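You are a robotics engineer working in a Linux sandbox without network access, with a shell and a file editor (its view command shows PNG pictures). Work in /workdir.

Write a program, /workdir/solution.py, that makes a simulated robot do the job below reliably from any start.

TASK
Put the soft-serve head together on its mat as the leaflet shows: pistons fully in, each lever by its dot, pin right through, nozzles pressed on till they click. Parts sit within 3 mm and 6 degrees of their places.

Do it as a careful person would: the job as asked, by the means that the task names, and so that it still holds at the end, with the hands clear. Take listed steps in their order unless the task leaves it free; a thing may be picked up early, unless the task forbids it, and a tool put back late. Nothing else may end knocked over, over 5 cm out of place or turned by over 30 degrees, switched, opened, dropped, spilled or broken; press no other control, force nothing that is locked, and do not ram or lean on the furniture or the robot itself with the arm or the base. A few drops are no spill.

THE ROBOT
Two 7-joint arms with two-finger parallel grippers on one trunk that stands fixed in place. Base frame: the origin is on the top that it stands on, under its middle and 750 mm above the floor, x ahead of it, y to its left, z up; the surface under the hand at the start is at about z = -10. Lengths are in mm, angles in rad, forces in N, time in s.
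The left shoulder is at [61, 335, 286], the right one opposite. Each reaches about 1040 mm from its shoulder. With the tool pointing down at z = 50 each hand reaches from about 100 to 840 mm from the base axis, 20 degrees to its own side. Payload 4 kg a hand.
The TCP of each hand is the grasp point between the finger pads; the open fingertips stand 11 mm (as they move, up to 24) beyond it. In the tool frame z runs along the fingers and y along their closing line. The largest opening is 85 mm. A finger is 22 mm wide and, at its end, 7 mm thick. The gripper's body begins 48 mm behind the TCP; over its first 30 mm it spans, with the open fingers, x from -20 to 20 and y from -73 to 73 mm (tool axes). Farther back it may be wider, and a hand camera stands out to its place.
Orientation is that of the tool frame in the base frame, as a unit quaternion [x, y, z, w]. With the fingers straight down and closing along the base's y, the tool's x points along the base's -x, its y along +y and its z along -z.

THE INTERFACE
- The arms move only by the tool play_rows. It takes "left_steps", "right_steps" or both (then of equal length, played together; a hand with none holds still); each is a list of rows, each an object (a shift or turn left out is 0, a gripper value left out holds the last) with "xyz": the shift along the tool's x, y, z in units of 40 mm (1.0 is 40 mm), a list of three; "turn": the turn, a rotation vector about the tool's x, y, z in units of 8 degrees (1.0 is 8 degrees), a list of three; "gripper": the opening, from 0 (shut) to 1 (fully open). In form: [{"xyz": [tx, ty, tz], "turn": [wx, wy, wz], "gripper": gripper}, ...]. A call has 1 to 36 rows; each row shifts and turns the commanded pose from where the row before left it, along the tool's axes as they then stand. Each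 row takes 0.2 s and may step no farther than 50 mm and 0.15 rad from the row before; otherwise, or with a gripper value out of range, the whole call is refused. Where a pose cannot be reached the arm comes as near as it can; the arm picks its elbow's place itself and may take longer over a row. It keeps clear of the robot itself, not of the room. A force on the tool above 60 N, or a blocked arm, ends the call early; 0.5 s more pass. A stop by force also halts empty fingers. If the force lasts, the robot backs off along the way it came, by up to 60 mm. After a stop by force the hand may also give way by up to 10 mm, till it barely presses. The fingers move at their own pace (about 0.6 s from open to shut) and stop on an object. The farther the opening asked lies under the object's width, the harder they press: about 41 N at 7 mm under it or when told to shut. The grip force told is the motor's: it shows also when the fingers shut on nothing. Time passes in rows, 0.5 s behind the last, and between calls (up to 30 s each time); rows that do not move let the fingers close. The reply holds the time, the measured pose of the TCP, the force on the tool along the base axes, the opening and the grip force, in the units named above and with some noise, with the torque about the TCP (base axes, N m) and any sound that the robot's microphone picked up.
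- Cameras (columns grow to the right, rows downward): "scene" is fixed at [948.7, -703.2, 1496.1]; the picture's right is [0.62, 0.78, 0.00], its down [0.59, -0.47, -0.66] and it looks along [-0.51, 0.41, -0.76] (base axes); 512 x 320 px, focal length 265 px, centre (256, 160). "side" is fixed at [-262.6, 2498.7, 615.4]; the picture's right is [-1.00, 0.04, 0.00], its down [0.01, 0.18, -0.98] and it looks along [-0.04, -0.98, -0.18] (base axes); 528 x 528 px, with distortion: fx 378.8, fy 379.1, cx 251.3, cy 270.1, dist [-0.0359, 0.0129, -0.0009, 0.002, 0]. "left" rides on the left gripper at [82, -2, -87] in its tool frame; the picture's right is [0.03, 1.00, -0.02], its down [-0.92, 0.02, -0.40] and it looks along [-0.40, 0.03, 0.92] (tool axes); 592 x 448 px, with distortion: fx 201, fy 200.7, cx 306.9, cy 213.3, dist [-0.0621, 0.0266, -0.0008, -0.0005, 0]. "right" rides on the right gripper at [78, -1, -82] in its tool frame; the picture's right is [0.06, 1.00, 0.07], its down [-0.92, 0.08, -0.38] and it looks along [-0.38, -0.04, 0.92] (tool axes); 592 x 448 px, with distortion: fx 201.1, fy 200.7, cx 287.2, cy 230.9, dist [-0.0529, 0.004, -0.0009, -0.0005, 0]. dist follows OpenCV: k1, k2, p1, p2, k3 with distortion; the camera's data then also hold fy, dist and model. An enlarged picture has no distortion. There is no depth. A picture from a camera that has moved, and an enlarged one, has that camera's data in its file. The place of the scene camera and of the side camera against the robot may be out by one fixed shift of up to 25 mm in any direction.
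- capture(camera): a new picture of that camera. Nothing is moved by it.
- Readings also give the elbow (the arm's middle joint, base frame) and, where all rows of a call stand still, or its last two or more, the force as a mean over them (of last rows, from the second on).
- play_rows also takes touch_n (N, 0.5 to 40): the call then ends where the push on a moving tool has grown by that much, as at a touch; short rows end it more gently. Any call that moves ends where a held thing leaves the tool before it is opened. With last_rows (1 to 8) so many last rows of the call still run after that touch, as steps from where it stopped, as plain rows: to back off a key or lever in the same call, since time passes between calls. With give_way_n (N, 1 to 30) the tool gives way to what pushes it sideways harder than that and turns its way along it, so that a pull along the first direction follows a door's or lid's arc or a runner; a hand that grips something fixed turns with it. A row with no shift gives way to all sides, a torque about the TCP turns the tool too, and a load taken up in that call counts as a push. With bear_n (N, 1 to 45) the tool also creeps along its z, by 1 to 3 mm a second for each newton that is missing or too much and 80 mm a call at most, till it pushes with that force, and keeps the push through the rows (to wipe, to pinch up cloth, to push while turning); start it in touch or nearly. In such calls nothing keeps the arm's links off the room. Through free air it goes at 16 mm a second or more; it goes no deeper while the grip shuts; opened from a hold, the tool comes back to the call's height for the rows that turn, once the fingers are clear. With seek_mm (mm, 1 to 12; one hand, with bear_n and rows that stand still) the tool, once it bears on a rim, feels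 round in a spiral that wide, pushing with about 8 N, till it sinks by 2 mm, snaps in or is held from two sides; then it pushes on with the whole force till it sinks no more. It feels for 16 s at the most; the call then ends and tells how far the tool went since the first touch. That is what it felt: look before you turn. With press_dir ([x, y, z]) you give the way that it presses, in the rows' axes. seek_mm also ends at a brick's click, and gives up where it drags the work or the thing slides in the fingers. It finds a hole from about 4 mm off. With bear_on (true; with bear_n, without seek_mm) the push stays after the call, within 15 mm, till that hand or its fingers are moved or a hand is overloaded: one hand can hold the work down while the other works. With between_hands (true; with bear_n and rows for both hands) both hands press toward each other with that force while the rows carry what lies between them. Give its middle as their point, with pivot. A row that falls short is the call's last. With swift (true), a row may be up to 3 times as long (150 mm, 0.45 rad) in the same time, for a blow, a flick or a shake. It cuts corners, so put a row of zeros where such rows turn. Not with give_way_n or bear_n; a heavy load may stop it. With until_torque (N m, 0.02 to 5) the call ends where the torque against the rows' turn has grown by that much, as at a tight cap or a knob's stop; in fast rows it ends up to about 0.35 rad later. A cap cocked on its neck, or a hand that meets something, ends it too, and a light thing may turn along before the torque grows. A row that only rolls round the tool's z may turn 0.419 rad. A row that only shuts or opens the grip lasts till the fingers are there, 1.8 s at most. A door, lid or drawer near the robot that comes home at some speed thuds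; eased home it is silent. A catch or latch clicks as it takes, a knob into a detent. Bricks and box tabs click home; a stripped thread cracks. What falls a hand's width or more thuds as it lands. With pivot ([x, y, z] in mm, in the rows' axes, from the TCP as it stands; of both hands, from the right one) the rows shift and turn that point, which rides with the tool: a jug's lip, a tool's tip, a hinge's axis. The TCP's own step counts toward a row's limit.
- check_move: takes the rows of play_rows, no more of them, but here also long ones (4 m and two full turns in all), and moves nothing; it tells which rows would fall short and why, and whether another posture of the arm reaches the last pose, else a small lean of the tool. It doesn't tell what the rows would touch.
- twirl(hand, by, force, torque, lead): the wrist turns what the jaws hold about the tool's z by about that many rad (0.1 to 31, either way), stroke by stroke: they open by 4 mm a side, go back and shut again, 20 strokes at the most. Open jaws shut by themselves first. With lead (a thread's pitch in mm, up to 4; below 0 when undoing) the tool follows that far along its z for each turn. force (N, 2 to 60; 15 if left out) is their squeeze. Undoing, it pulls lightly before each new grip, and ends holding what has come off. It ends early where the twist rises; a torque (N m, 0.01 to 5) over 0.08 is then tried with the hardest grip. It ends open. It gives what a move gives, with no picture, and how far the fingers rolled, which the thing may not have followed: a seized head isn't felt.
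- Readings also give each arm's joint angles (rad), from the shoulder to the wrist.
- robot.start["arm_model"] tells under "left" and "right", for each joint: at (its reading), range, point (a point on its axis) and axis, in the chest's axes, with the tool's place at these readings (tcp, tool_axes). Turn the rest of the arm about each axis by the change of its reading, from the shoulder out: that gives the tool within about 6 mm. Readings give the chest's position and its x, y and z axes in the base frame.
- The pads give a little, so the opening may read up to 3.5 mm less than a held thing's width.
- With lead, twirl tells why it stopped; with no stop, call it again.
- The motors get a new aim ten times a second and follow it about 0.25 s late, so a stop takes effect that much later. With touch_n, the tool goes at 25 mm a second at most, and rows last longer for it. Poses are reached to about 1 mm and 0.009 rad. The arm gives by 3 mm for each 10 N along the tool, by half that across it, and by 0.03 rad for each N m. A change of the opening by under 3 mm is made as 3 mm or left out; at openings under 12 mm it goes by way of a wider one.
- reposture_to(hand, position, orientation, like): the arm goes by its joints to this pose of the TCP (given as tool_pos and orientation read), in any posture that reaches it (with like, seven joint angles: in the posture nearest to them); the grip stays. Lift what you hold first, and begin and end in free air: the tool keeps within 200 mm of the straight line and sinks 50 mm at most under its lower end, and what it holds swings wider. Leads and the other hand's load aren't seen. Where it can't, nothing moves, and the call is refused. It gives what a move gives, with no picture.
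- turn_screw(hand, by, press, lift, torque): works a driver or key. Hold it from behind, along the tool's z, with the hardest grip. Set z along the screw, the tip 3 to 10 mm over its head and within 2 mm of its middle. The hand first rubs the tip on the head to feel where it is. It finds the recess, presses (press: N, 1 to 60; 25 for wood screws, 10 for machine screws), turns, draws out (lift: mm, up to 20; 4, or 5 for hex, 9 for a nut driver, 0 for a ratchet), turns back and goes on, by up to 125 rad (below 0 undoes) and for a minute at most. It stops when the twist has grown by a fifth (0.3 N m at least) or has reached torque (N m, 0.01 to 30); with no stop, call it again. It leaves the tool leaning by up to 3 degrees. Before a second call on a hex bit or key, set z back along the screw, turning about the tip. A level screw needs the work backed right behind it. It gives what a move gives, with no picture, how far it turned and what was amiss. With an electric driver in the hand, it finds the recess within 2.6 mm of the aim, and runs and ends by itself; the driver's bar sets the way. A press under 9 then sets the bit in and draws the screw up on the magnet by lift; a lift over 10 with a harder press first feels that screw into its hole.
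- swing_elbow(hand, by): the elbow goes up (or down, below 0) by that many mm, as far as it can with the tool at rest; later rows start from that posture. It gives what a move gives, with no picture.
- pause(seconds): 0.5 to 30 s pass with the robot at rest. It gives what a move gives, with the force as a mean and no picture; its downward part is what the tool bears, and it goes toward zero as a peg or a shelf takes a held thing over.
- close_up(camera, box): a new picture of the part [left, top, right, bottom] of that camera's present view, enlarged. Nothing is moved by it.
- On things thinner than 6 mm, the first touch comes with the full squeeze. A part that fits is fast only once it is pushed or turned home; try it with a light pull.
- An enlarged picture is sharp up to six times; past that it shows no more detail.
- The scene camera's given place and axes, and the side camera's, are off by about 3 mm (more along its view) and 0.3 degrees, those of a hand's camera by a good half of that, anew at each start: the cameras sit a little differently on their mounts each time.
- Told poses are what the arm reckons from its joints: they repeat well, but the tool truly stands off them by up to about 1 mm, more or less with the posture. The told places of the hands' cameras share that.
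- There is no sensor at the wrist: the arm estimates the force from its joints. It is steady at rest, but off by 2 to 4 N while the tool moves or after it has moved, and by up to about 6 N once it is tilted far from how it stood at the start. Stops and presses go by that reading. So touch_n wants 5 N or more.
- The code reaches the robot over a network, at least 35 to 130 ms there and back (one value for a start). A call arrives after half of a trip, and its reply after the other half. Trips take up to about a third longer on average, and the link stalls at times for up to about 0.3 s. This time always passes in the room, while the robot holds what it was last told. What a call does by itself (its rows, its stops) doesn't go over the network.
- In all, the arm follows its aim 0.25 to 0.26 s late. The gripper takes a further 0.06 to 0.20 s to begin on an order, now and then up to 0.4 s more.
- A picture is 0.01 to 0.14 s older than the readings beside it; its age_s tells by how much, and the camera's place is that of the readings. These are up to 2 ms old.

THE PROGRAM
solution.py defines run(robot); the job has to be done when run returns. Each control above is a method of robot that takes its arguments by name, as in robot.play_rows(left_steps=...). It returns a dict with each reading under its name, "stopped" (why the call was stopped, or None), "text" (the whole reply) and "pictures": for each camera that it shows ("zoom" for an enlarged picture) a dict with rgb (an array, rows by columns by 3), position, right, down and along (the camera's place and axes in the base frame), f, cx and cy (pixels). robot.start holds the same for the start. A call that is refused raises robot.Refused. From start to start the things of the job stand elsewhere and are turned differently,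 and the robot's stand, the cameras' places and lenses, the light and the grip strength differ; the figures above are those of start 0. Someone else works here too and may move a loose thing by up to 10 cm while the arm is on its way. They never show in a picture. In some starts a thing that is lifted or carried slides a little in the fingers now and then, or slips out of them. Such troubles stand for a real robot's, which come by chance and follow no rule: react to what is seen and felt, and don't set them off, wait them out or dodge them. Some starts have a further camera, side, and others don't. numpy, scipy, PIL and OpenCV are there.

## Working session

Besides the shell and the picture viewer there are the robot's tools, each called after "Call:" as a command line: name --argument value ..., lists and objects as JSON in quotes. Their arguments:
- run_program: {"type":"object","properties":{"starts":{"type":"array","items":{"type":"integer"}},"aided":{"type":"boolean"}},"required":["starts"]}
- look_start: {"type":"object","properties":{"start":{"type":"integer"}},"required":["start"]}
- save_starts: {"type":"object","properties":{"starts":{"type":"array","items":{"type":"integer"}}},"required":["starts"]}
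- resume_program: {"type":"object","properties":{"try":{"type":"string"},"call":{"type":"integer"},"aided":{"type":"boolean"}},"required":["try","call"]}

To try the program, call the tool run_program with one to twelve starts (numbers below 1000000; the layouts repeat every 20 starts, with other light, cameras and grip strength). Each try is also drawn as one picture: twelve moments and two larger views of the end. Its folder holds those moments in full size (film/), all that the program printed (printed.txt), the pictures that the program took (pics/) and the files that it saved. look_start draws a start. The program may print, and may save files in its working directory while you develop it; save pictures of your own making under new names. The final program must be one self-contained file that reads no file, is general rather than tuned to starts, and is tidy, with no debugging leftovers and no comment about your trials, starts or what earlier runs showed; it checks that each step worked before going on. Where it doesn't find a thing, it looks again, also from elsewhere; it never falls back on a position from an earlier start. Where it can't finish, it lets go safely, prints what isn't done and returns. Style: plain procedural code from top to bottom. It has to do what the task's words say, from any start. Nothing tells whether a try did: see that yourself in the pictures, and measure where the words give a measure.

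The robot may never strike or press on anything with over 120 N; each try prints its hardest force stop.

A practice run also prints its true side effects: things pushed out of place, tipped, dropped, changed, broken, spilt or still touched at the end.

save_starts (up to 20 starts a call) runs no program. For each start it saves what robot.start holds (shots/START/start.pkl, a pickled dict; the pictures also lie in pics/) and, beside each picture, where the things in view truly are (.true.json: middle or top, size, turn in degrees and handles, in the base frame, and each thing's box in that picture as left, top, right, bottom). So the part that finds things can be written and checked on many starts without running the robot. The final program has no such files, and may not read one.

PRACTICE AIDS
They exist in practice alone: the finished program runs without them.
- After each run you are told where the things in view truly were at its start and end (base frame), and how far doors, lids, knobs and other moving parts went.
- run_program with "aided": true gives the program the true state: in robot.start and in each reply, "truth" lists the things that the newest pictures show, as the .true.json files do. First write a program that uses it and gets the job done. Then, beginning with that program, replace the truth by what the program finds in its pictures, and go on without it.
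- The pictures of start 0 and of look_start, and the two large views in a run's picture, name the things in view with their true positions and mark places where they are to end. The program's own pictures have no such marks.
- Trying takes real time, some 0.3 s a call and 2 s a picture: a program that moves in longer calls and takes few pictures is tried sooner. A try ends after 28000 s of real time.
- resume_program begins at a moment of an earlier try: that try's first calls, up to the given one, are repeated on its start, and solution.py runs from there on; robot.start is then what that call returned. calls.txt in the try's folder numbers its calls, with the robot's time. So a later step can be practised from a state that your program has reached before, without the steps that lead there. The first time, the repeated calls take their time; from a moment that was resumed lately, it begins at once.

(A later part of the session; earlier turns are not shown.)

```bash
cd /workdir && wc -l src/*.py && ls runs | tail -8 && grep -n "blocked" runs/029_start163/log.txt | head -20
```

```text
   221 src/10_geometry.py
   131 src/20_shapes.py
   146 src/30_vision.py
   312 src/40_arms.py
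   348 src/50_finding.py
   271 src/60_planning.py
   266 src/70_handling.py
   295 src/80_job.py
   121 src/85_survey.py
  2111 total
028_start174
028_start176
028_start177
028_start179
029_start116
029_start163
029_start168
029_start177
292: 613.9 #334 c135 . . . .  TEXT play_rows stopped in row 1 (left hand): the arm was blocked; the commanded pose is now the measured one
316: 646.1 #363 c136 . . . .  TEXT play_rows heard: snap / stopped in row 1 (right hand): the arm was blocked; the commanded pose is now the measured one
416: 842.2 #476 c151 . . . .  TEXT play_rows stopped in row 1 (left hand): the arm was blocked; the commanded pose is now the measured one
441: 876.0 #505 c152 . . . .  TEXT play_rows stopped in row 1 (right hand): the arm was blocked; the commanded pose is now the measured one
464: 910.3 #533 c154 . . . .  TEXT play_rows stopped in row 1 (right hand): the arm was blocked; the commanded pose is now the measured one
487: 942.2 #561 c155 . . . .  TEXT play_rows stopped in row 1 (right hand): the arm was blocked; the commanded pose is now the measured one
510: 974.5 #589 c156 . . . .  TEXT play_rows stopped in row 1 (right hand): the arm was blocked; the commanded pose is now the measured one
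533:1006.4 #617 c157 . . . .  TEXT play_rows stopped in row 1 (right hand): the arm was blocked; the commanded pose is now the measured one
```

```bash
cd /workdir && cat src/80_job.py src/85_survey.py
```

```text
# ---------------------------------------------------------------- seating parts

PUSH_IN_GRIP = {"piston": 12, "nozzle": 40, "stopper": 8, "lever": 4, "pin": 0}
PUSH_HOME = {"piston": 22, "nozzle": 53, "stopper": 22, "lever": 10, "pin": 15}
HARDEST_PUSH = 53


def stroke_of(part):
    return STROKE[part.kind] * part.scale


def outer_end(part, pose):
    return apply(pose, part.form.skin[:, 2].max() * Z)


def misfit(cell, part):
    """How far the part stands out of its seat, how far aside of it, and by how many degrees askew."""
    offset = inverse(seat_pose(cell, part)) @ part.pose
    askew = norm(turn_between(np.eye(4), offset)) if part.kind == "lever" else np.arccos(min(offset[2, 2], 1))
    return offset[2, 3], norm(offset[:2, 3]), askew / DEG


def has_entered(cell, part):
    out, aside, askew = misfit(cell, part)
    return out < stroke_of(part) - 2.5 and aside < 4 and askew < 12


def check_seat(cell, part, views):
    """Measures how the part sits in the block, and whether it is home. Tells if it is seen to be in at all."""
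    seat, snug = seat_pose(cell, part), CLOSE if part.kind in ("nozzle", "lever") else GUIDED
    if part.kind == "nozzle" and part.clicked:
        part.pose = seat
    else:
        proud = [advanced(seat, out) for out in np.arange(1.5, stroke_of(part), 1.5)]
        proud = [pose for pose in proud if any(len(visible(view, outer_end(part, pose)[None], [])) for view in views)]
        score = follow(cell, part, views, [seat], snug)
        for guesses, hold in ((proud[:8], snug), (proud[8:], CLOSE)):
            if guesses:
                score = follow(cell, part, views, guesses, hold, max(score + 0.03, CLEAR if part.home else SURE)) or score
        if not (score and has_entered(cell, part)):
            return False
    out, aside, askew = misfit(cell, part)
    part.in_block = inverse(cell.block.pose) @ part.pose
    part.home = out < 1.6 and aside < 2.4 and askew < 4.5 and (part.clicked or part.kind != "nozzle")
    return True


def look_over(cell, parts):
    """Checks the block and the seats of these parts with both cameras, from further sides if one doesn't show.

    A piston that was home may be hidden by its lever; any other part that doesn't show counts as lost.
    """
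    for azimuth, elevation in ((75, 55), (110, 45), (45, 70)):
        for hand in HANDS:
            side = cell.block.pose[:3, :3] @ slope_up(azimuth * SIDE[hand], elevation)
            watch(cell, hand, middle(cell.block.form, cell.block.pose), side, 250)
        ends = [outer_end(part, advanced(seat_pose(cell, part), 0 if part.home else stroke_of(part))) for part in parts]
        views = look_at_head(cell, HANDS, ends)
        parts = [part for part in parts if not check_seat(cell, part, views)]
        if not parts:
            return
    for part in parts:
        if part.pose is not None and not (part.kind == "piston" and part.home):
            print(lose(part, "is not in its seat"))


def far_side(cell, part):
    """The face of the head that lies in line with the push that seats the part."""
    seat = shifted(seat_pose(cell, part), -18 * Z if part.kind == "pin" else 0)
    line = apply(seat, np.arange(-200, 0, 0.25)[:, None] * Z)
    inside = np.any([distance_to(t.form, t.pose, line) < 0 for t in [cell.block] + parts_in_block(cell)], 0)
    return frame(line[inside.argmax()], axes_along(-seat[:3, 2], Z))


def brace(cell, hand, part, other_tools, other_gap):
    """Sets shut fingertips behind the head, so that it can't slide while the other hand pushes the part in."""
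    face = far_side(cell, part)
    tool = best_push(cell, hand, face, 0, [part], other_tools, other_gap)
    if tool is None:
        raise Setback(f"the {hand} hand can't get behind the block")
    on_block = inverse(cell.block.pose) @ tool
    set_gap(cell, hand, 0)
    join_other(cell, hand, off_face(tool, face[:3, 2]))
    look_at_head(cell, [hand])
    glide(cell, hand, shifted(cell.block.pose @ on_block, 5 * face[:3, 2]), 70)
    glide(cell, hand, shifted(cell.block.pose @ on_block, 0.3 * face[:3, 2]), 15)


def draw_off(cell, hand, outward):
    """Takes shut fingertips off a face and lifts them."""
    glide(cell, hand, shifted(cell.aim[hand], 6 * outward), 40)
    glide(cell, hand, advanced(cell.aim[hand], -HOVER))


def stiffness(way):
    """About how many N the arm takes to give by a mm against this direction."""
    return 1.3 + 2 * way[2] ** 2


def press(cell, ways, force, farthest, rest):
    """The first hand pushes its way till something clicks or the force is reached, while a second
    one pushes back so that the work stays in place. Then they ease off. Tells if it clicked.

    Rest is the force that the first hand reads in free air.
    """
    starts, clicks, (pusher, *backer) = dict(cell.aim), cell.clicks, ways
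    unloaded = {hand: tool_pose(cell, hand) for hand in ways}

    def gone(hand):
        return (tool_pose(cell, hand) - starts[hand])[:3, 3] @ ways[hand]

    def astray(hand):
        shift = (tool_pose(cell, hand) - unloaded[hand])[:3, 3]
        return shift - shift @ ways[hand] * ways[hand]

    for _ in range(40):
        missing_force = force - (rest - force_on(cell, pusher)) @ ways[pusher]
        if missing_force < 0 or sum(map(gone, ways)) > farthest or cell.clicks > clicks:
            break
        back_in_place = np.clip(0.8 * sum(map(gone, backer)), -2.5, 2.5) * ways[pusher]
        steps = {hand: min(missing_force + 2, 7) / stiffness(way) * way + back_in_place - 0.8 * astray(hand)
                 for hand, way in ways.items()}
        if not glide_together(cell, {hand: shifted(cell.aim[hand], step) for hand, step in steps.items()}, 48):
            break
    glide_together(cell, {hand: shifted(starts[hand], gone(hand) * way) for hand, way in ways.items()}, 50)
    return cell.clicks > clicks


def tool_for(cell, part, placing, out):
    """The tool's pose at which the held part stands so far out of its seat."""
    return advanced(seat_pose(cell, part) @ placing.rolls[0], out) @ inverse(part.in_hand)


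def sight_part(cell, hands, part):
    """Measures the block, and the part that the first of the hands holds near its seat."""
    scene = np.vstack([skin_of(part), apply(seat_pose(cell, part), part.form.skin)])
    views = check_block(cell, [look_at(cell, hand, scene, 30) for hand in hands])
    check_grip(cell, hands[0], part, views)


def aim(cell, hands, part, placing):
    """Lines the held part up before its seat, by where the cameras see it against the block."""
    for _ in range(4):
        sight_part(cell, hands, part)
        before = part.pose
        glide(cell, hands[0], tool_for(cell, part, placing, stroke_of(part) + STANDOFF), 40)
        if moved(part.form, before, part.pose) < 2.5:
            return


def slide(cell, hand, part, placing, out):
    """Slides the held part along its seat till it stands so far out, twisting it where it binds. Tells if it got there."""
    for twists in range(len(placing.rolls)):
        if twists:
            placing.rolls.rotate(-1)
            look_at_head(cell, [hand])
            glide(cell, hand, tool_for(cell, part, placing, misfit(cell, part)[0] - 0.5), 10)
        glide(cell, hand, tool_for(cell, part, placing, out), 14, touch_n=8.5)
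        if misfit(cell, part)[0] < out + 4.5 / stiffness(part.pose[:3, 2]):
            return True
    return False


def dab_in(cell, hand, lever):
    """Dabs the held lever on the lugs, a little aside and turned each time, till it sinks between them."""
    start, seat = cell.aim[hand], seat_pose(cell, lever)
    for aside, roll in sorted(itertools.product(range(-3, 4), repeat=2), key=norm)[1:29]:
        tool = shifted(turned(start, 1.4 * roll * DEG * Z, seat[:3, 3]), 0.45 * aside * seat[:3, 0])
        glide(cell, hand, shifted(tool, 3 * Z), 40)
        glide(cell, hand, shifted(tool, -4.5 * Z), 20)
        if has_entered(cell, lever):
            glide(cell, hand, shifted(cell.aim[hand], -misfit(cell, lever)[0] * Z), 14, touch_n=8.5)
            return


def enter(cell, hands, part, placing):
    """Brings the tip of the held part into its seat; where it meets the rim, aims afresh."""
    hand, out = hands[0], max(stroke_of(part) - 22, placing.short)
    for _ in range(3):
        aim(cell, hands, part, placing)
        slide(cell, hand, part, placing, out)
        if part.kind == "lever" and not has_entered(cell, part):
            dab_in(cell, hand, part)
        if not has_entered(cell, part):
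            glide(cell, hand, tool_for(cell, part, placing, stroke_of(part) + STANDOFF), 30)
        elif out > placing.short:
            sight_part(cell, hands, part)
        if has_entered(cell, part):
            return
    raise Setback(f"the {name_of(part)} doesn't go in")


def feed(cell, hand, part, placing):
    """Slides a long part that has entered its seat on, in stages."""
    while (out := misfit(cell, part)[0]) > placing.short + 4:
        if not slide(cell, hand, part, placing, max(out - 45, placing.short)):
            return
        look_at_head(cell, [hand])


def back_out(cell, hand, shift):
    """Draws a held part out of its seat again, and lets it go if it is fast there."""
    part = cell.held[hand]
    if part and not glide(cell, hand, shifted(cell.aim[hand], shift), 25, touch_n=9):
        let_go(cell, hand, part.width + 12)
        lose(part, "sticks")


def insert(cell, hand, part, placing):
    """Puts the held part into its seat, as far as the grip allows, and lets it go."""
    other, hands, outward = OTHER[hand], [hand], seat_pose(cell, part)[:3, 2]
    hover = shifted(tool_for(cell, part, placing, stroke_of(part) + 10), 25 * Z)
    end = tool_for(cell, part, placing, placing.short)
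    tools, ways = [hover, end, advanced(end, -HOVER)], {hand: -outward}
    make_way(cell, hand, tools)
    reach(cell, hand, hover)
    sight_part(cell, hands, part)
    if part.kind in SEATING_HAND:
        brace(cell, other, part, tools, part.width + 12)
        ways[other] = outward
    elif watch(cell, other, apply(seat_pose(cell, part), stroke_of(part) * Z),
               SIDE[other] * cell.block.pose[:3, 1] + 0.5 * (Z + outward), 230):
        hands.append(other)
    rest = force_on(cell, hand)
    try:
        enter(cell, hands, part, placing)
        if part.kind in ("piston", "pin"):
            feed(cell, hand, part, placing)
    except Setback:
        back_out(cell, hand, (hover - cell.aim[hand])[:3, 3] @ outward * outward)
        raise
    if not placing.short:
        part.clicked = press(cell, ways, PUSH_IN_GRIP[part.kind], misfit(cell, part)[0] + 4, rest)
    part.in_block = inverse(cell.block.pose) @ part.pose
    let_go(cell, hand, part.width + 12)
    if other in ways:
        draw_off(cell, other, -outward)
    if not check_seat(cell, part, look_at_head(cell, hands, skin_of(part))):
        look_over(cell, [part])


def press_home(cell, part):
    """Presses a part that has entered its seat all the way in, with shut fingertips."""
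    outward, out = seat_pose(cell, part)[:3, 2], max(misfit(cell, part)[0], 0)
    face = frame(outer_end(part, part.pose), seat_pose(cell, part)[:3, :3])
    hands = sorted(HANDS, key=lambda hand: -SIDE[hand] * (face[1, 3] + 1000 * outward[1]))
    pushes = ((hand, best_push(cell, hand, face, out, [part])) for hand in hands)
    hand, tool = next((push for push in pushes if push[1] is not None), (None, None))
    if hand is None:
        raise Setback(f"the fingers can't get at the {name_of(part)} to press it")
    hover, on_block = off_face(tool, outward), inverse(cell.block.pose) @ tool
    tools, sideways = [hover, tool, shifted(tool, -out * outward)], abs(outward[2]) < 0.5
    make_way(cell, hand, tools)
    set_gap(cell, hand, 0)
    reach(cell, hand, hover)
    if sideways:
        brace(cell, OTHER[hand], part, tools, 0)
    look_at_head(cell, [hand])
    glide(cell, hand, shifted(cell.block.pose @ on_block, 5 * outward), 70)
    rest, end = force_on(cell, hand), shifted(cell.block.pose @ on_block, -out * outward)
    glide(cell, hand, end, 16, touch_n=9)
    ways = {hand: -outward, OTHER[hand]: outward} if sideways else {hand: -outward}
    part.presses += 1
    force = min(part.presses * PUSH_HOME[part.kind], HARDEST_PUSH)
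    part.clicked = press(cell, ways, force, (cell.aim[hand] - end)[:3, 3] @ outward + 9, rest)
    draw_off(cell, hand, outward)
    if sideways:
        draw_off(cell, OTHER[hand], -outward)
    look_over(cell, [part])


def fit_part(cell, part):
    """Takes the part, from wherever it now is, home into its seat."""
    if cell.block.pose is None:
        find_again(cell, cell.block)
        look_over(cell, parts_in_block(cell))
    if part.pose is None and distance_to(cell.block.form, cell.block.pose, [part.last_seen])[0] < 100:
        look_over(cell, parts_in_block(cell) + [part])
    if part.pose is None:
        find_again(cell, part)
    if part.in_block is None:
        hand, placing = fetch(cell, part)
        insert(cell, hand, part, placing)
    if part.in_block is not None and not part.home:
        press_home(cell, part)


def withdraw(cell):
    """Lifts any hand that is close to something."""
    for hand in HANDS:
        points = surroundings(cell, [cell.held[hand]])
        if cell.block.pose is None or spare_room(cell, hand, tool_pose(cell, hand), joint_angles(cell, hand), points) < 10:
            glide(cell, hand, shifted(cell.aim[hand], HOVER * Z), 60)


# ---------------------------------------------------------------- the job

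def new_cell(robot):
    """All that is known of the robot and the things before it."""
    block, leaflet = new_thing("block"), new_thing("leaflet")
    cell = Record(robot=robot, reading=robot.start, table=-7.0, block=block, leaflet=leaflet,
                  things=[block, leaflet], parts=[], held=dict.fromkeys(HANDS), clicks=0,
                  mount={hand: np.zeros(6) for hand in HANDS},
                  camera={hand: camera_in_tool(robot.start, hand) for hand in HANDS})
    cell.aim = {hand: tool_pose(cell, hand) for hand in HANDS}
    return cell


def rise_to_overview(cell):
    for hand in HANDS:
        tool = tool_pose(cell, hand)
        glide(cell, hand, shifted(tool, max(0, 335 - tool[2, 3]) * Z), 200)
        glide(cell, hand, frame((490, 330 * SIDE[hand], 350), tool[:3, :3]), 200)
    for hand in HANDS:
        axes = tool_axes(heading(70 * DEG * SIDE[hand]), 32 * DEG, heading(100 * DEG * SIDE[hand]))
        swing_to(cell, hand, postures(hand, [frame((560, 250 * SIDE[hand], 330), axes)])[0][0])


def read_dots(cell, views):
    """The colours of the dots on the block, along its x."""
    block = cell.block
    dots = apply(block.pose, block.scale * np.array([(x, -12, 48.2) for x in STATIONS]))
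    seen = np.array([tint_of(sample(view.rgb, project(view, dots[None])))[0] for view in views
                     if len(visible(view, dots, [(block.form, block.pose)])) == 3]).reshape(-1, 3, 3)
    return min(itertools.permutations(COLOURS),
               key=lambda order: ((seen - [TINTS[colour][0] for colour in order]) ** 2).sum())


def list_parts(scale, colours):
    """The parts in the leaflet's order, each with its seat."""
    def part(kind, colour, origin, axis):
        return new_thing(kind, colour, scale, frame(scale * np.array(origin), axes_along(axis, X)))

    levers = [part("lever", colour, (x, 24, 48), Z) for x, colour in zip(STATIONS, colours)]
    return ([part("piston", "white", (x, -30, 24), Y) for x in STATIONS]
            + [part("nozzle", "black", (x, -36, 24), -Y) for x in STATIONS]
            + [part("stopper", "blue", (x, -15, 28.7), Z) for x in (-26, 26)]
            + sorted(levers, key=lambda lever: COLOURS.index(lever.colour))
            + [part("pin", "steel", (-79, 28, 58.6), X)])


def survey_block(cell):
    """Finds the block and the leaflet, and from the block the job's size and the table's height."""
    block, pad_views = cell.block, []
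    rise_to_overview(cell)
    for hand in HANDS:
        pad_views.append(look_at(cell, hand, apply(tool_pose(cell, hand), PADS.skin), 6))
        pad_views[-1].screens = []
    calibrate(cell, pad_views, [])
    wides = [look_round(cell, hand) for hand in HANDS]
    if not find_level(cell, block, wides, block.last_seen, 300):
        find_again(cell, block)
    if not find_level(cell, cell.leaflet, wides, block.pose[:3, 3] - 180 * X, 260):
        search(cell, [cell.leaflet], block.pose[:3, 3] - 180 * X, [(20, 60, 480), (60, 55, 480)])
    views = [look_at(cell, hand, skin_of(block), 30) for hand in HANDS]
    for azimuth, elevation, distance, camera_side in ((115, 56, 250, 70), (60, 64, 220, -15)):
        for hand in HANDS:
            if watch(cell, hand, middle(block.form, block.pose), slope_up(azimuth * SIDE[hand], elevation),
                     distance, 2 * heading(camera_side * DEG * SIDE[hand])):
                views.append(look_at(cell, hand, skin_of(block), 25))
    size_block(cell, views)
    calibrate(cell, pad_views, views)
    if edge_score(views, block.form, block.pose) < 0.5:
        raise lose(block, "can't be made out")
    cell.table = block.pose[2, 3] - MAT
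    cell.parts = list_parts(block.scale, read_dots(cell, views))
    cell.things += cell.parts


def survey_parts(cell):
    """Finds the two drying boards and the parts on and about them."""
    for name, side, kinds in (("piston board", 1, ("piston", "pin")),
                              ("lever board", -1, ("nozzle", "stopper", "lever"))):
        board, place = new_thing(name, scale=cell.block.scale), apply(cell.block.pose, (30, 290 * side, 0))
        parts = [part for part in cell.parts if part.kind in kinds]
        for part in parts:
            part.last_seen = place
        cell.things.append(board)
        search(cell, [board] + parts, place)


def attempt(cell, step, *arguments):
    """Takes a step; after a setback the hands are lifted clear. Tells if it went through."""
    try:
        step(cell, *arguments)
        return True
    except Setback as setback:
        print(setback)
        attempt(cell, withdraw)
        return False


def assemble(cell):
    """Fits the parts in their order, and looks the head over before the levers, before the pin and at the end."""
    while (part := next((part for part in cell.parts if not part.home), None)) and part.attempts < 12:
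        part.attempts += 1
        if holder_of(cell, part) and part.attempts % 2:
            attempt(cell, lay_down, holder_of(cell, part), part)
        attempt(cell, fit_part, part)
        if part.home and any(part is cell.parts[i] for i in (7, 10, 11)):
            attempt(cell, look_over, parts_in_block(cell))


def run(robot):
    cell = new_cell(robot)
    if not any(attempt(cell, survey_block) for _ in range(3)):
        print("Not done: the whole job, for want of the block.")
        return
    survey_parts(cell)
    assemble(cell)
    for hand in HANDS * 3:
        if cell.held[hand]:
            attempt(cell, lay_down, hand, cell.held[hand])
    attempt(cell, part_hands)
    undone = [name_of(part) for part in cell.parts if not part.home]
    print("Not done: " + ", ".join(undone) if undone else "The head is put together.")
```

```bash
cd /workdir && cat src/40_arms.py; sed -n 270,320p runs/029_start163/log.txt | cut -c1-220
```

```text
# ---------------------------------------------------------------- the arms' reach

HANDS = ("left", "right")
OTHER = {"left": "right", "right": "left"}
SIDE = {"left": 1, "right": -1}
UPPER_ARM, FOREARM, WRIST_TO_TCP = 420.8, 314.4, 309.5
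LINK_RADIUS = 50


def shoulder(hand):
    return np.array([60, 330 * SIDE[hand], 285.8])


def joint_signs(hand):
    side = SIDE[hand]
    return np.array([-side, 1, side, 1, side, 1, side])


def forward(hand, joints):
    """The tool's pose, the elbow and the wrist at these joint angles."""
    q = joints * joint_signs(hand)
    upper = turn(q[0] * Z) @ turn(q[1] * Y)
    fore = upper @ turn(q[2] * Z) @ turn(q[3] * Y)
    tool = fore @ turn(q[4] * Z) @ turn(q[5] * Y) @ turn((q[6] + np.pi) * Z)
    elbow = shoulder(hand) + UPPER_ARM * upper[:, 2]
    wrist = elbow + FOREARM * fore[:, 2]
    return frame(wrist + WRIST_TO_TCP * tool[:, 2], tool), elbow, wrist


def postures(hand, poses):
    """Joint angles with a raised elbow for each pose, and their strain; inf is out of reach."""
    swings = np.array([0, 0.3, -0.3, 0.6, -0.6])
    count = len(poses)
    poses, swing = np.repeat(poses, len(swings), 0), np.tile(swings, count)[:, None]
    to_wrist = poses[:, :3, 3] - WRIST_TO_TCP * poses[:, :3, 2] - shoulder(hand)
    length, line = norm(to_wrist)[:, None], unit(to_wrist)
    up = unit(Z - line * line[:, 2:])
    along = np.minimum((UPPER_ARM ** 2 - FOREARM ** 2 + length ** 2) / (2 * length), UPPER_ARM)
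    out = np.cos(swing) * up + np.sin(swing) * np.cross(up, line)
    upper = along * line + np.sqrt(np.maximum(UPPER_ARM ** 2 - along ** 2, 0)) * out
    angles, chain = [], Rotation.identity(len(poses))
    for link in (upper, to_wrist - upper, poses[:, :3, 2]):
        local = chain.inv().apply(unit(link))
        pair = np.c_[np.arctan2(local[:, 1], local[:, 0]), np.arccos(np.clip(local[:, 2], -1, 1))]
        angles.append(pair)
        chain = chain * Rotation.from_euler("ZY", pair)
    local = chain.inv().apply(-poses[:, :3, 0])
    q = np.c_[np.hstack(angles), np.arctan2(local[:, 1], local[:, 0])]
    room = np.c_[q[:, 3] - 0.33, 2.45 - q[:, 3], q[:, 5] - 0.2, 1.97 - q[:, 5],
                 2.7 - np.abs(q[:, [0, 2, 4]]), 2.85 - np.abs(q[:, 6]), 1.6 - q[:, 1]]
    strain = 2 * swing[:, 0] ** 2 + (np.maximum(1 - room / 0.35, 0) ** 2).sum(1)
    strain = np.where(room.min(1) > 0, strain, np.inf).reshape(count, -1)
    best = np.arange(count), strain.argmin(1)
    return q.reshape(count, -1, 7)[best] * joint_signs(hand), strain[best]


def arm_spine(hand, tool, elbow):
    """Points along the middle of the arm, from the shoulder to the gripper's body."""
    joints = [shoulder(hand), elbow, apply(tool, -WRIST_TO_TCP * Z), apply(tool, -170 * Z)]
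    return np.vstack([np.linspace(a, b, 9) for a, b in zip(joints, joints[1:])])


def tool_axes(camera_side, lean=0.0, toward=X):
    """Fingers down with the camera to one side, then with the wrist leant toward a direction."""
    return turn(lean * unit(np.cross(Z, toward))) @ axes_along(-Z, camera_side)


# ---------------------------------------------------------------- room to move

def tool_pose(cell, hand):
    return frame(cell.reading[hand + "_tool_pos"],
                 Rotation.from_quat(cell.reading[hand + "_orientation"]).as_matrix())


def finger_gap(cell, hand):
    return cell.reading[hand + "_finger_gap"]


def force_on(cell, hand):
    return np.array(cell.reading[hand + "_wrist_force"])


def joint_angles(cell, hand):
    return np.array(cell.reading[hand + "_joint angles"])


def joint_travel(cell, hand, joints):
    return np.abs(joints - joint_angles(cell, hand)).max(-1)


def gripper(cell, hand):
    """The hand's shape and pose as they are now."""
    return gripper_shape(round(finger_gap(cell, hand))), tool_pose(cell, hand)


def known(cell, but=()):
    return [t for t in cell.things if t.pose is not None and not any(t is b for b in but)]


def surroundings(cell, but=(), hand=None, near=None):
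    """Points on the known things, or those near a pose, and for a hand on the other hand."""
    bodies = [(t.form, t.pose) for t in known(cell, but)]
    if hand:
        bodies.append(gripper(cell, OTHER[hand]))
    points = np.vstack([apply(pose, form.skin) for form, pose in bodies] + [np.zeros((0, 3))])
    return points if near is None else points[norm(points - near[:3, 3]) < 400]


def clearance(cell, form, pose, points, enough, floor=True):
    """The room that a shape has from the points and the table, counted up to enough."""
    room = min(enough, lowest(form, pose) - cell.table) if floor else enough
    local = apply(inverse(pose), points)
    near = ((local > form.skin.min(0) - enough) & (local < form.skin.max(0) + enough)).all(1)
    return min(room, distance_to(form, pose, points[near]).min()) if near.any() else room


def arm_clearance(cell, hand, tool, joints, other_spine=None, leaflet=True):
    """The room that the arm's links have from the leaflet and from the other arm."""
    spine = arm_spine(hand, tool, forward(hand, joints)[1])
    room = np.inf
    if other_spine is not None:
        room = norm(spine[:, None] - other_spine).min() - 2 * LINK_RADIUS
    if leaflet and cell.leaflet.pose is not None:
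        sheet = apply(cell.leaflet.pose, cell.leaflet.form.skin[::3])
        room = min(room, norm(spine[:, None] - sheet).min() - LINK_RADIUS)
    return room


def arm_fits(cell, hand, tool, other_tool=None):
    """Whether the arm reaches a pose clear of the leaflet, and of the other arm with its tool so placed."""
    (joints,), (strain,) = postures(hand, [tool])
    other_spine = None
    if other_tool is not None:
        elbow = forward(OTHER[hand], postures(OTHER[hand], [other_tool])[0][0])[1]
        other_spine = arm_spine(OTHER[hand], other_tool, elbow)
    return np.isfinite(strain) and arm_clearance(cell, hand, tool, joints, other_spine) > 20


def spine_now(cell, hand):
    return arm_spine(hand, tool_pose(cell, hand), np.array(cell.reading[hand + "_elbow"]))


def spare_room(cell, hand, tool, joints, points):
    """The room that arm, hand and load would have in a posture, counted up to 30."""
    room = min(clearance(cell, gripper(cell, hand)[0], tool, points, 30),
               arm_clearance(cell, hand, tool, joints, spine_now(cell, OTHER[hand])))
    if held := cell.held[hand]:
        room = min(room, clearance(cell, held.form, tool @ held.in_hand, points, 30))
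    return room


def way_is_free(cell, hand, corners, points, margin):
    """Whether a way through these joint angles keeps clear, by the whole margin away from its ends."""
    ends = np.array([tool_pose(cell, hand)[:3, 3], forward(hand, corners[-1])[0][:3, 3]])
    error = ends[0] - forward(hand, corners[0])[0][:3, 3]
    for leg, (first, last) in enumerate(zip(corners, corners[1:])):
        swept = np.abs((last - first) * [3, 3, 3, 2, 1.5, 1.5, 0.6]).max()
        for share in np.linspace(0, 1, 3 + int(swept / 0.1))[1:]:
            joints = first + share * (last - first)
            pose = shifted(forward(hand, joints)[0], error * (1 - share) * (leg == 0))
            wanted = margin * min(1, 0.1 + 0.01 * norm(ends - pose[:3, 3]).min())
            if spare_room(cell, hand, pose, joints, points) < wanted:
                return False
    return True


def ways_out(hand, joints):
    """The corners, none or one, by which a posture may be left: ever higher, backward or outward."""
    tool, lift = forward(hand, joints)[0], np.array([0, -1, 0, 0.3, 0, 0.3, 0])
    others, strain = postures(hand, [shifted(tool, 110 * way) for way in (Z, -tool[:3, 2], SIDE[hand] * Y)])
    return [[]] + [[joints + by * lift] for by in (0.12, 0.25, 0.45)] + [[q] for q in others[np.isfinite(strain)]]


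# ---------------------------------------------------------------- moving

class Setback(Exception):
    """A step didn't work out; it may be tried again."""


def note(cell, reply, goals):
    """Keeps a move's readings and the poses now commanded. A held part goes along, unless it has slipped out."""
    cell.reading = reply
    cell.clicks += "click" in reply["text"] or "snap" in reply["text"]
    arrived = not reply["stopped"] and all(
        norm(tool_pose(cell, hand)[:3, 3] - goal[:3, 3]) < 6 + 1.2 * norm(force_on(cell, hand))
        for hand, goal in goals.items())
    cell.aim.update(goals if arrived else {hand: tool_pose(cell, hand) for hand in goals})
    for holder, part in cell.held.items():
        if part:
            part.pose = tool_pose(cell, holder) @ part.in_hand
            if finger_gap(cell, holder) < 0.3 * part.width:
                cell.held[holder] = None
                raise lose(part, "slipped out of the fingers")
    return arrived


def glide_together(cell, goals, speed, **stops):
    """Moves the tools straight to their poses. Tells if they got there."""
    starts = dict(cell.aim)
    ways = {hand: inverse(starts[hand]) @ goal for hand, goal in goals.items()}
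    ways = {hand: (way[:3, 3], turn_between(np.eye(4), way)) for hand, way in ways.items()}
    count = min(36, 1 + int(max(max(norm(shift) / (0.2 * speed), norm(twist) / 0.1) for shift, twist in ways.values())))
    rows = {hand + "_steps": [{"xyz": (shift @ turn(twist * i / count) / count / 40).tolist(),
                               "turn": (twist / count / (8 * DEG)).tolist()} for i in range(count)]
            for hand, (shift, twist) in ways.items()}
    arrived = note(cell, cell.robot.play_rows(**rows, **stops), goals)
    if "on the row's line" in cell.reading["text"]:
        for hand, (shift, twist) in ways.items():
            share = (inverse(starts[hand]) @ tool_pose(cell, hand))[:3, 3] @ shift / (shift @ shift + 1e-9)
            cell.aim[hand] = starts[hand] @ frame(share * shift, turn(np.clip(share, 0, 1) * twist))
    return arrived


def glide(cell, hand, goal, speed=120, **stops):
    return glide_together(cell, {hand: goal}, speed, **stops)


def set_gap(cell, hand, gap):
    rows = [{"gripper": float(np.clip(gap / FULL_GAP, 0, 1))}]
    note(cell, cell.robot.play_rows(**{hand + "_steps": rows}), {})


def swing_to(cell, hand, joints):
    """Moves the arm by its joints, in shorter legs where a long one is refused. Tells if it got there."""
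    pose = forward(hand, joints)[0]
    try:
        return note(cell, cell.robot.reposture_to(
            hand=hand, position=pose[:3, 3].tolist(), like=joints.tolist(),
            orientation=Rotation.from_matrix(pose[:3, :3]).as_quat().tolist()), {hand: pose})
    except cell.robot.Refused:
        halfway = (joint_angles(cell, hand) + joints) / 2
        return (joint_travel(cell, hand, joints) > 0.4
                and swing_to(cell, hand, halfway) and swing_to(cell, hand, joints))


def travel(cell, hand, goal, margins=(30, 10)):
    """Brings the tool to a pose in free air, going round what is in the way. Tells if it did."""
    start, ((end,), (strain,)) = joint_angles(cell, hand), postures(hand, [goal])
    points = surroundings(cell, [cell.held[hand]], hand)
    if np.isinf(strain) or spare_room(cell, hand, goal, end, points) < 3:
        return False
    pairs = itertools.product(enumerate(ways_out(hand, start)), enumerate(ways_out(hand, end)))
    ways = [first + last + [end] for (i, first), (j, last) in sorted(pairs, key=lambda pair: pair[0][0] + pair[1][0])]
    for margin, way in itertools.product(margins, ways):
        if way_is_free(cell, hand, [start] + way, points, margin):
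            return all(swing_to(cell, hand, corner) for corner in way)
    return False


# ---------------------------------------------------------------- looking

def camera_in_tool(start, hand):
    tool = frame(start[hand + "_tool_pos"],
                 Rotation.from_quat(start[hand + "_orientation"]).as_matrix())
    return inverse(tool) @ as_view(start["pictures"][hand]).told


def hand_view(cell, hand, picture):
    view = as_view(picture, cell.mount[hand], [gripper(cell, h) for h in HANDS])
    view.hand, view.tool = hand, tool_pose(cell, hand)
    return view


def look(cell, hand):
    return hand_view(cell, hand, cell.robot.capture(camera=hand)["pictures"][hand])


def look_at(cell, hand, points, margin=8):
    """An enlarged view that just holds the points."""
    lens = cell.robot.start["pictures"][hand]
    size = np.array(lens["rgb"].shape[1::-1])
    local = apply(inverse(tool_pose(cell, hand) @ cell.camera[hand]), np.reshape(points, (-1, 3)))
    local = np.vstack([local + margin * step for step in (X, -X, Y, -Y)])
    flat = np.clip(local[:, :2] / np.maximum(local[:, 2:], 20), -1.5, 1.5)
    squared = dot(flat, flat)[:, None]
    k1, k2 = lens.get("dist", (0, 0))[:2]
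    pixels = lens["f"] * flat * (1 + k1 * squared + k2 * squared ** 2) + [lens["cx"], lens["cy"]]
    low, high = np.clip([pixels.min(0), pixels.max(0)], 0, size)
    half = size * np.clip(((high - low) / size).max(), 0.17, 0.9) / 2
    centre = np.clip((low + high) / 2, half, size - half)
    corners = np.round(np.r_[centre - half, centre + half]).astype(int).tolist()
    return hand_view(cell, hand, cell.robot.close_up(camera=hand, box=corners)["pictures"]["zoom"])


def slope_up(azimuth, elevation):
    return np.cos(elevation * DEG) * heading(azimuth * DEG) + np.sin(elevation * DEG) * Z


def watch(cell, hand, target, side, distance, camera_side=np.zeros(3)):
    """Brings the hand's camera to see the target from about that side. Tells if it did."""
    sides = [unit(side)] + [slope_up(a, e) for e in (35, 50, 65, 80) for a in range(0, 360, 30)]
    sight = cell.camera[hand] @ frame(axes=axes_along([0, -0.2, 1], X))
    rolls = np.array([frame(axes=turn(a * DEG * Z)) @ inverse(sight) for a in range(0, 360, 30)])
    poses, costs = [], []
    for toward, farther in itertools.product(sides, (1, 1.35, 1.8)):
        tools = frame(target + farther * distance * toward, axes_along(-toward, X)) @ rolls
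        poses.append(tools)
        costs.append(3 * norm(toward - unit(side)) + 1.5 * farther - tools[:, :3, 0] @ camera_side)
    poses = np.vstack(poses)
    joints, strain = postures(hand, poses)
    costs = np.concatenate(costs) + strain + 0.3 * joint_travel(cell, hand, joints)
    points = surroundings(cell, [cell.held[hand]], hand)
    roomy = (poses[i] for i in np.argsort(costs)[:np.isfinite(costs).sum()]
             if spare_room(cell, hand, poses[i], joints[i], points) > 25
             and clearance(cell, gripper_shape(FULL_GAP), poses[i], points, 10) >= 10)
    if not any(travel(cell, hand, pose, [30]) for pose in itertools.islice(roomy, 20)):
        return False
    if not cell.held[hand] and finger_gap(cell, hand) < 60:
        set_gap(cell, hand, FULL_GAP)
    return True


 571.6 #309 c134 . . .  glide right 48 True off [  6.11 -18.67  -2.7 ] F [ -1.98 -27.95   4.2 ] oth [-3.38 30.83  3.7 ] seat[ 2.01 -3.06 -0.69] tilt[-0.51  1.63]
 572.7 #310 c134 . . .  glide right 50 True off [ 0.08 -0.64 -2.32] F [ 1.1  -0.08  1.5 ] oth [-0.39 -0.41  0.4 ] seat[ 0.09 -2.37 -0.45] tilt[-0.03  0.17]
 572.7 #310 c134 . .  press -> False
 572.7 #310 c134 . .  let_go  right 41.70 
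 576.9 #315 c134 . .  follow block True 0.73 [315] 1 moved [ 0.14 -2.28 -0.18] 1.1deg err[-0.72 -0.21 -0.89] 
 576.9 #315 c134 . .  follow nozzle True 0.33 [315] 1 moved [-0.44 -0.45 -0.35] 0.5deg err[ 0.07  5.15 -0.3 ] seat[-0.52 -0.34  0.47] tilt[ 0.47 -0.09]
 576.9 #315 c134 . .  follow nozzle True 0.51 [315] 8 moved [-0.27  2.14 -0.69] 1.2deg err[-0.05  0.26 -0.63] seat[-0.47 -0.47  5.37] tilt[ 0.58 -1.06]
 576.9 #315 c134 .  press_home  nozzle 
 576.9 #315 c135 . .  best_push  right <[539.6 109.5  23.1] z[-0.04 -1.    0.  ] x[ 1.   -0.04 -0.  ]> -> <[533.9  91.1  41.5] z[ 0.26  0.33 -0.91] x[-0.05  0.94  0.33]>
 592.5 #318 c135 . .  brace  left nozzle [<[520.8  68.5  86.9] z[ 0.26  0.33 -0.91] x[-0.05  0.94  0.33]> <[533.9  91.1  41.5] z[ 0.26  0.33 -0.91] x[-0.05  0.94  0.33]> <[534.1  96.5  41.5] z[ 0.26  0.33 -0.91] x[-0.05 
 592.5 #318 c135 . . .  best_push  left <[545.1 240.5  24.1] z[ 0.04  1.   -0.  ] x[0. 0. 1.]> -> <[545.9 259.1  43.1] z[-0.01 -0.34 -0.94] x[-0.04 -0.94  0.34]>
 603.2 #321 c135 . . .  follow block True 0.69 [321] 1 moved [-0.42  1.03 -0.2 ] 0.1deg err[-1.14  0.82 -0.91] 
 605.7 #324 c135 . .  follow block True 0.72 [324] 1 moved [ 0.06 -0.9  -0.12] 0.1deg err[-1.08 -0.08 -0.83] 
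 608.6 #326 c135 . .  glide right 16 9 True off [ 0.09 -3.61 -0.09] F [-1.72 -4.47  2.2 ] oth [0.06 1.   0.7 ] [529.5 114.6  41.5]
 608.6 #326 c135 . .  press  {'right': array([ 0.04,  1.  , -0.  ]), 'left': array([-0.04, -1.  ,  0.  ])} 53 9.00 [0.4 0.7 0. ] 
 609.4 #327 c135 . . .  glide right 48 True off [ 1.56 -7.58 -0.89] F [ -2.5  -10.01   3.  ] oth [-0.52  7.99  1.5 ] [530.9 115.4  40.7]
 610.1 #328 c135 . . .  glide right 48 True off [  2.82 -12.18  -1.83] F [ -1.87 -15.49   4.4 ] oth [-1.36 13.86  1.6 ] [531.  115.9  40.4]
 610.9 #329 c135 . . .  glide right 48 True off [  4.23 -16.73  -3.41] F [ -2.43 -21.42   3.3 ] oth [-2.94 20.6   1.9 ] [531.2 116.7  39.7]
 611.6 #330 c135 . . .  glide right 48 True off [  5.58 -21.84  -4.85] F [ -0.79 -27.35   3.6 ] oth [-2.92 27.4   1.9 ] [531.2 117.1  39.7]
 612.4 #331 c135 . . .  glide right 48 True off [  6.93 -27.13  -6.19] F [ -1.4  -34.39   4.2 ] oth [-5.09 34.22  4.1 ] [531.2 117.4  39.8]
 613.2 #332 c135 . . .  glide right 48 True off [  8.17 -32.41  -7.55] F [ -1.16 -40.28   2.8 ] oth [-5.58 41.21  4.2 ] [531.1 117.8  39.8]
 613.9 #333 c135 . . .  glide right 48 True off [  9.22 -38.05  -9.01] F [ -2.47 -47.44   3.2 ] oth [-4.04 42.67  6.5 ] [530.8 118.   39.7]
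 613.9 #334 c135 . . . .  TEXT play_rows stopped in row 1 (left hand): the arm was blocked; the commanded pose is now the measured one
 615.2 #334 c135 . . .  glide right 48 False off [ 10.36 -45.22  -9.85] F [-1.06 -3.45  0.8 ] oth [0.77 0.73 0.2 ] [530.9 116.7  40.3]
 616.0 #335 c135 . . .  glide right 50 True off [ 1.78 -1.69 -2.39] F [ 1.57 -4.14 -1.3 ] oth [0.68 3.03 0.1 ] [531.2 115.   39.2]
 616.0 #335 c135 . .  press -> False
 620.0 #339 c135 . .  look_over  [nozzle] 
 627.4 #345 c135 . . .  follow block True 0.64 [344] 1 moved [ 0.44  0.54 -0.11] 0.1deg err[-0.64  0.47 -0.82] 
 627.4 #345 c135 . . .  follow nozzle False 0.24 [344, 345] 1 moved [-0.58 -5.35 -0.69] 1.2deg err[-0.08  0.05 -1.57] seat[-0.47 -0.47  5.37] tilt[ 0.58 -1.06]
 627.4 #345 c136 . . .  follow nozzle True 0.46 [344, 345] 8 moved [-0.03  1.71 -0.18] 0.7deg err[ 0.16 -0.38 -1.06] seat[-0.15 -0.04  5.79] tilt[ 0.22 -0.65]
 627.4 #345 c136  fit_part  nozzle 
 627.4 #345 c136 .  press_home  nozzle 
 627.4 #345 c136 . .  best_push  right <[539.7 109.9  23.8] z[-0.04 -1.    0.  ] x[ 1.   -0.04 -0.  ]> -> <[534.   91.5  42.2] z[ 0.26  0.33 -0.91] x[-0.05  0.94  0.33]>
 631.7 #347 c136 . .  brace  left nozzle [<[520.8  68.9  87.6] z[ 0.26  0.33 -0.91] x[-0.05  0.94  0.33]> <[534.   91.5  42.2] z[ 0.26  0.33 -0.91] x[-0.05  0.94  0.33]> <[534.2  97.3  42.2] z[ 0.26  0.33 -0.91] x[-0.05 
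 631.7 #347 c136 . . .  best_push  left <[545.4 241.3  24.1] z[ 0.04  1.   -0.  ] x[0. 0. 1.]> -> <[546.2 259.9  43.1] z[-0.01 -0.34 -0.94] x[-0.04 -0.94  0.34]>
 635.3 #350 c136 . . .  follow block True 0.70 [350] 1 moved [-0.39  0.66 -0.12] 0.1deg err[-1.03  1.13 -0.83] 
 637.8 #353 c136 . .  follow block True 0.72 [353] 1 moved [-0.07 -1.   -0.28] 0.1deg err[-1.1   0.13 -0.99] 
 640.8 #355 c136 . .  glide right 16 9 True off [ 0.33 -3.99 -0.73] F [-2.71 -6.53  2.4 ] oth [ 0.43 -0.58 -0.3 ] [528.9 117.3  41.3]
 640.8 #355 c136 . .  press  {'right': array([ 0.04,  1.  , -0.  ]), 'left': array([-0.04, -1.  ,  0.  ])} 53 9.00 [-1.   0.9  1.7] 
 641.5 #356 c136 . . .  glide right 48 True off [ 0.81 -8.2  -1.53] F [ -2.48 -11.42   2.4 ] oth [-0.8   6.67  0.9 ] [529.4 118.   40.5]
 642.3 #357 c136 . . .  glide right 48 True off [  2.06 -12.58  -2.77] F [ -2.15 -16.62   1.3 ] oth [-0.45 14.19  0.7 ] [530.2 118.9  39.9]
 643.1 #358 c136 . . .  glide right 48 True off [  3.21 -17.24  -4.59] F [ -2.2  -21.92   1.9 ] oth [-1.56 20.95  1.2 ] [530.3 119.7  39.2]
 643.8 #359 c136 . . .  glide right 48 True off [  4.52 -22.35  -6.37] F [ -3.41 -28.48   2.9 ] oth [-1.   26.38  0.9 ] [530.5 120.2  39.1]
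 644.6 #360 c136 . . .  glide right 48 True off [  5.79 -27.92  -7.93] F [ -4.08 -35.72   2.8 ] oth [-2.72 33.21  3.6 ] [530.5 120.5  39.3]
 645.4 #361 c136 . . .  glide right 48 True off [  7.03 -33.36  -9.53] F [ -4.28 -42.34   2.1 ] oth [-2.74 40.32  4.  ] [530.4 121.   39.3]
 646.1 #362 c136 . . .  glide right 48 True off [  8.56 -38.95 -11.13] F [ -5.82 -50.12   2.4 ] oth [-0.98 43.4   6.  ] [530.7 121.5  39.3]
 646.1 #363 c136 . . . .  TEXT play_rows heard: snap / stopped in row 1 (right hand): the arm was blocked; the commanded pose is now the measured one
 647.4 #363 c136 . . .  glide right 48 False off [  9.79 -39.76  -9.03] F [-0.54 -3.43  1.6 ] oth [1.53 1.67 0.8 ] [530.5 124.5  43. ]
 648.1 #364 c136 . . .  glide right 50 True off [ 1.77 -1.4  -0.43] F [ 2.16 -3.41 -1.2 ] oth [1.72 1.78 0.9 ] [530.3 123.1  41.6]
 648.1 #364 c136 . .  press -> True
 652.2 #368 c136 . .  look_over  [nozzle] 
```

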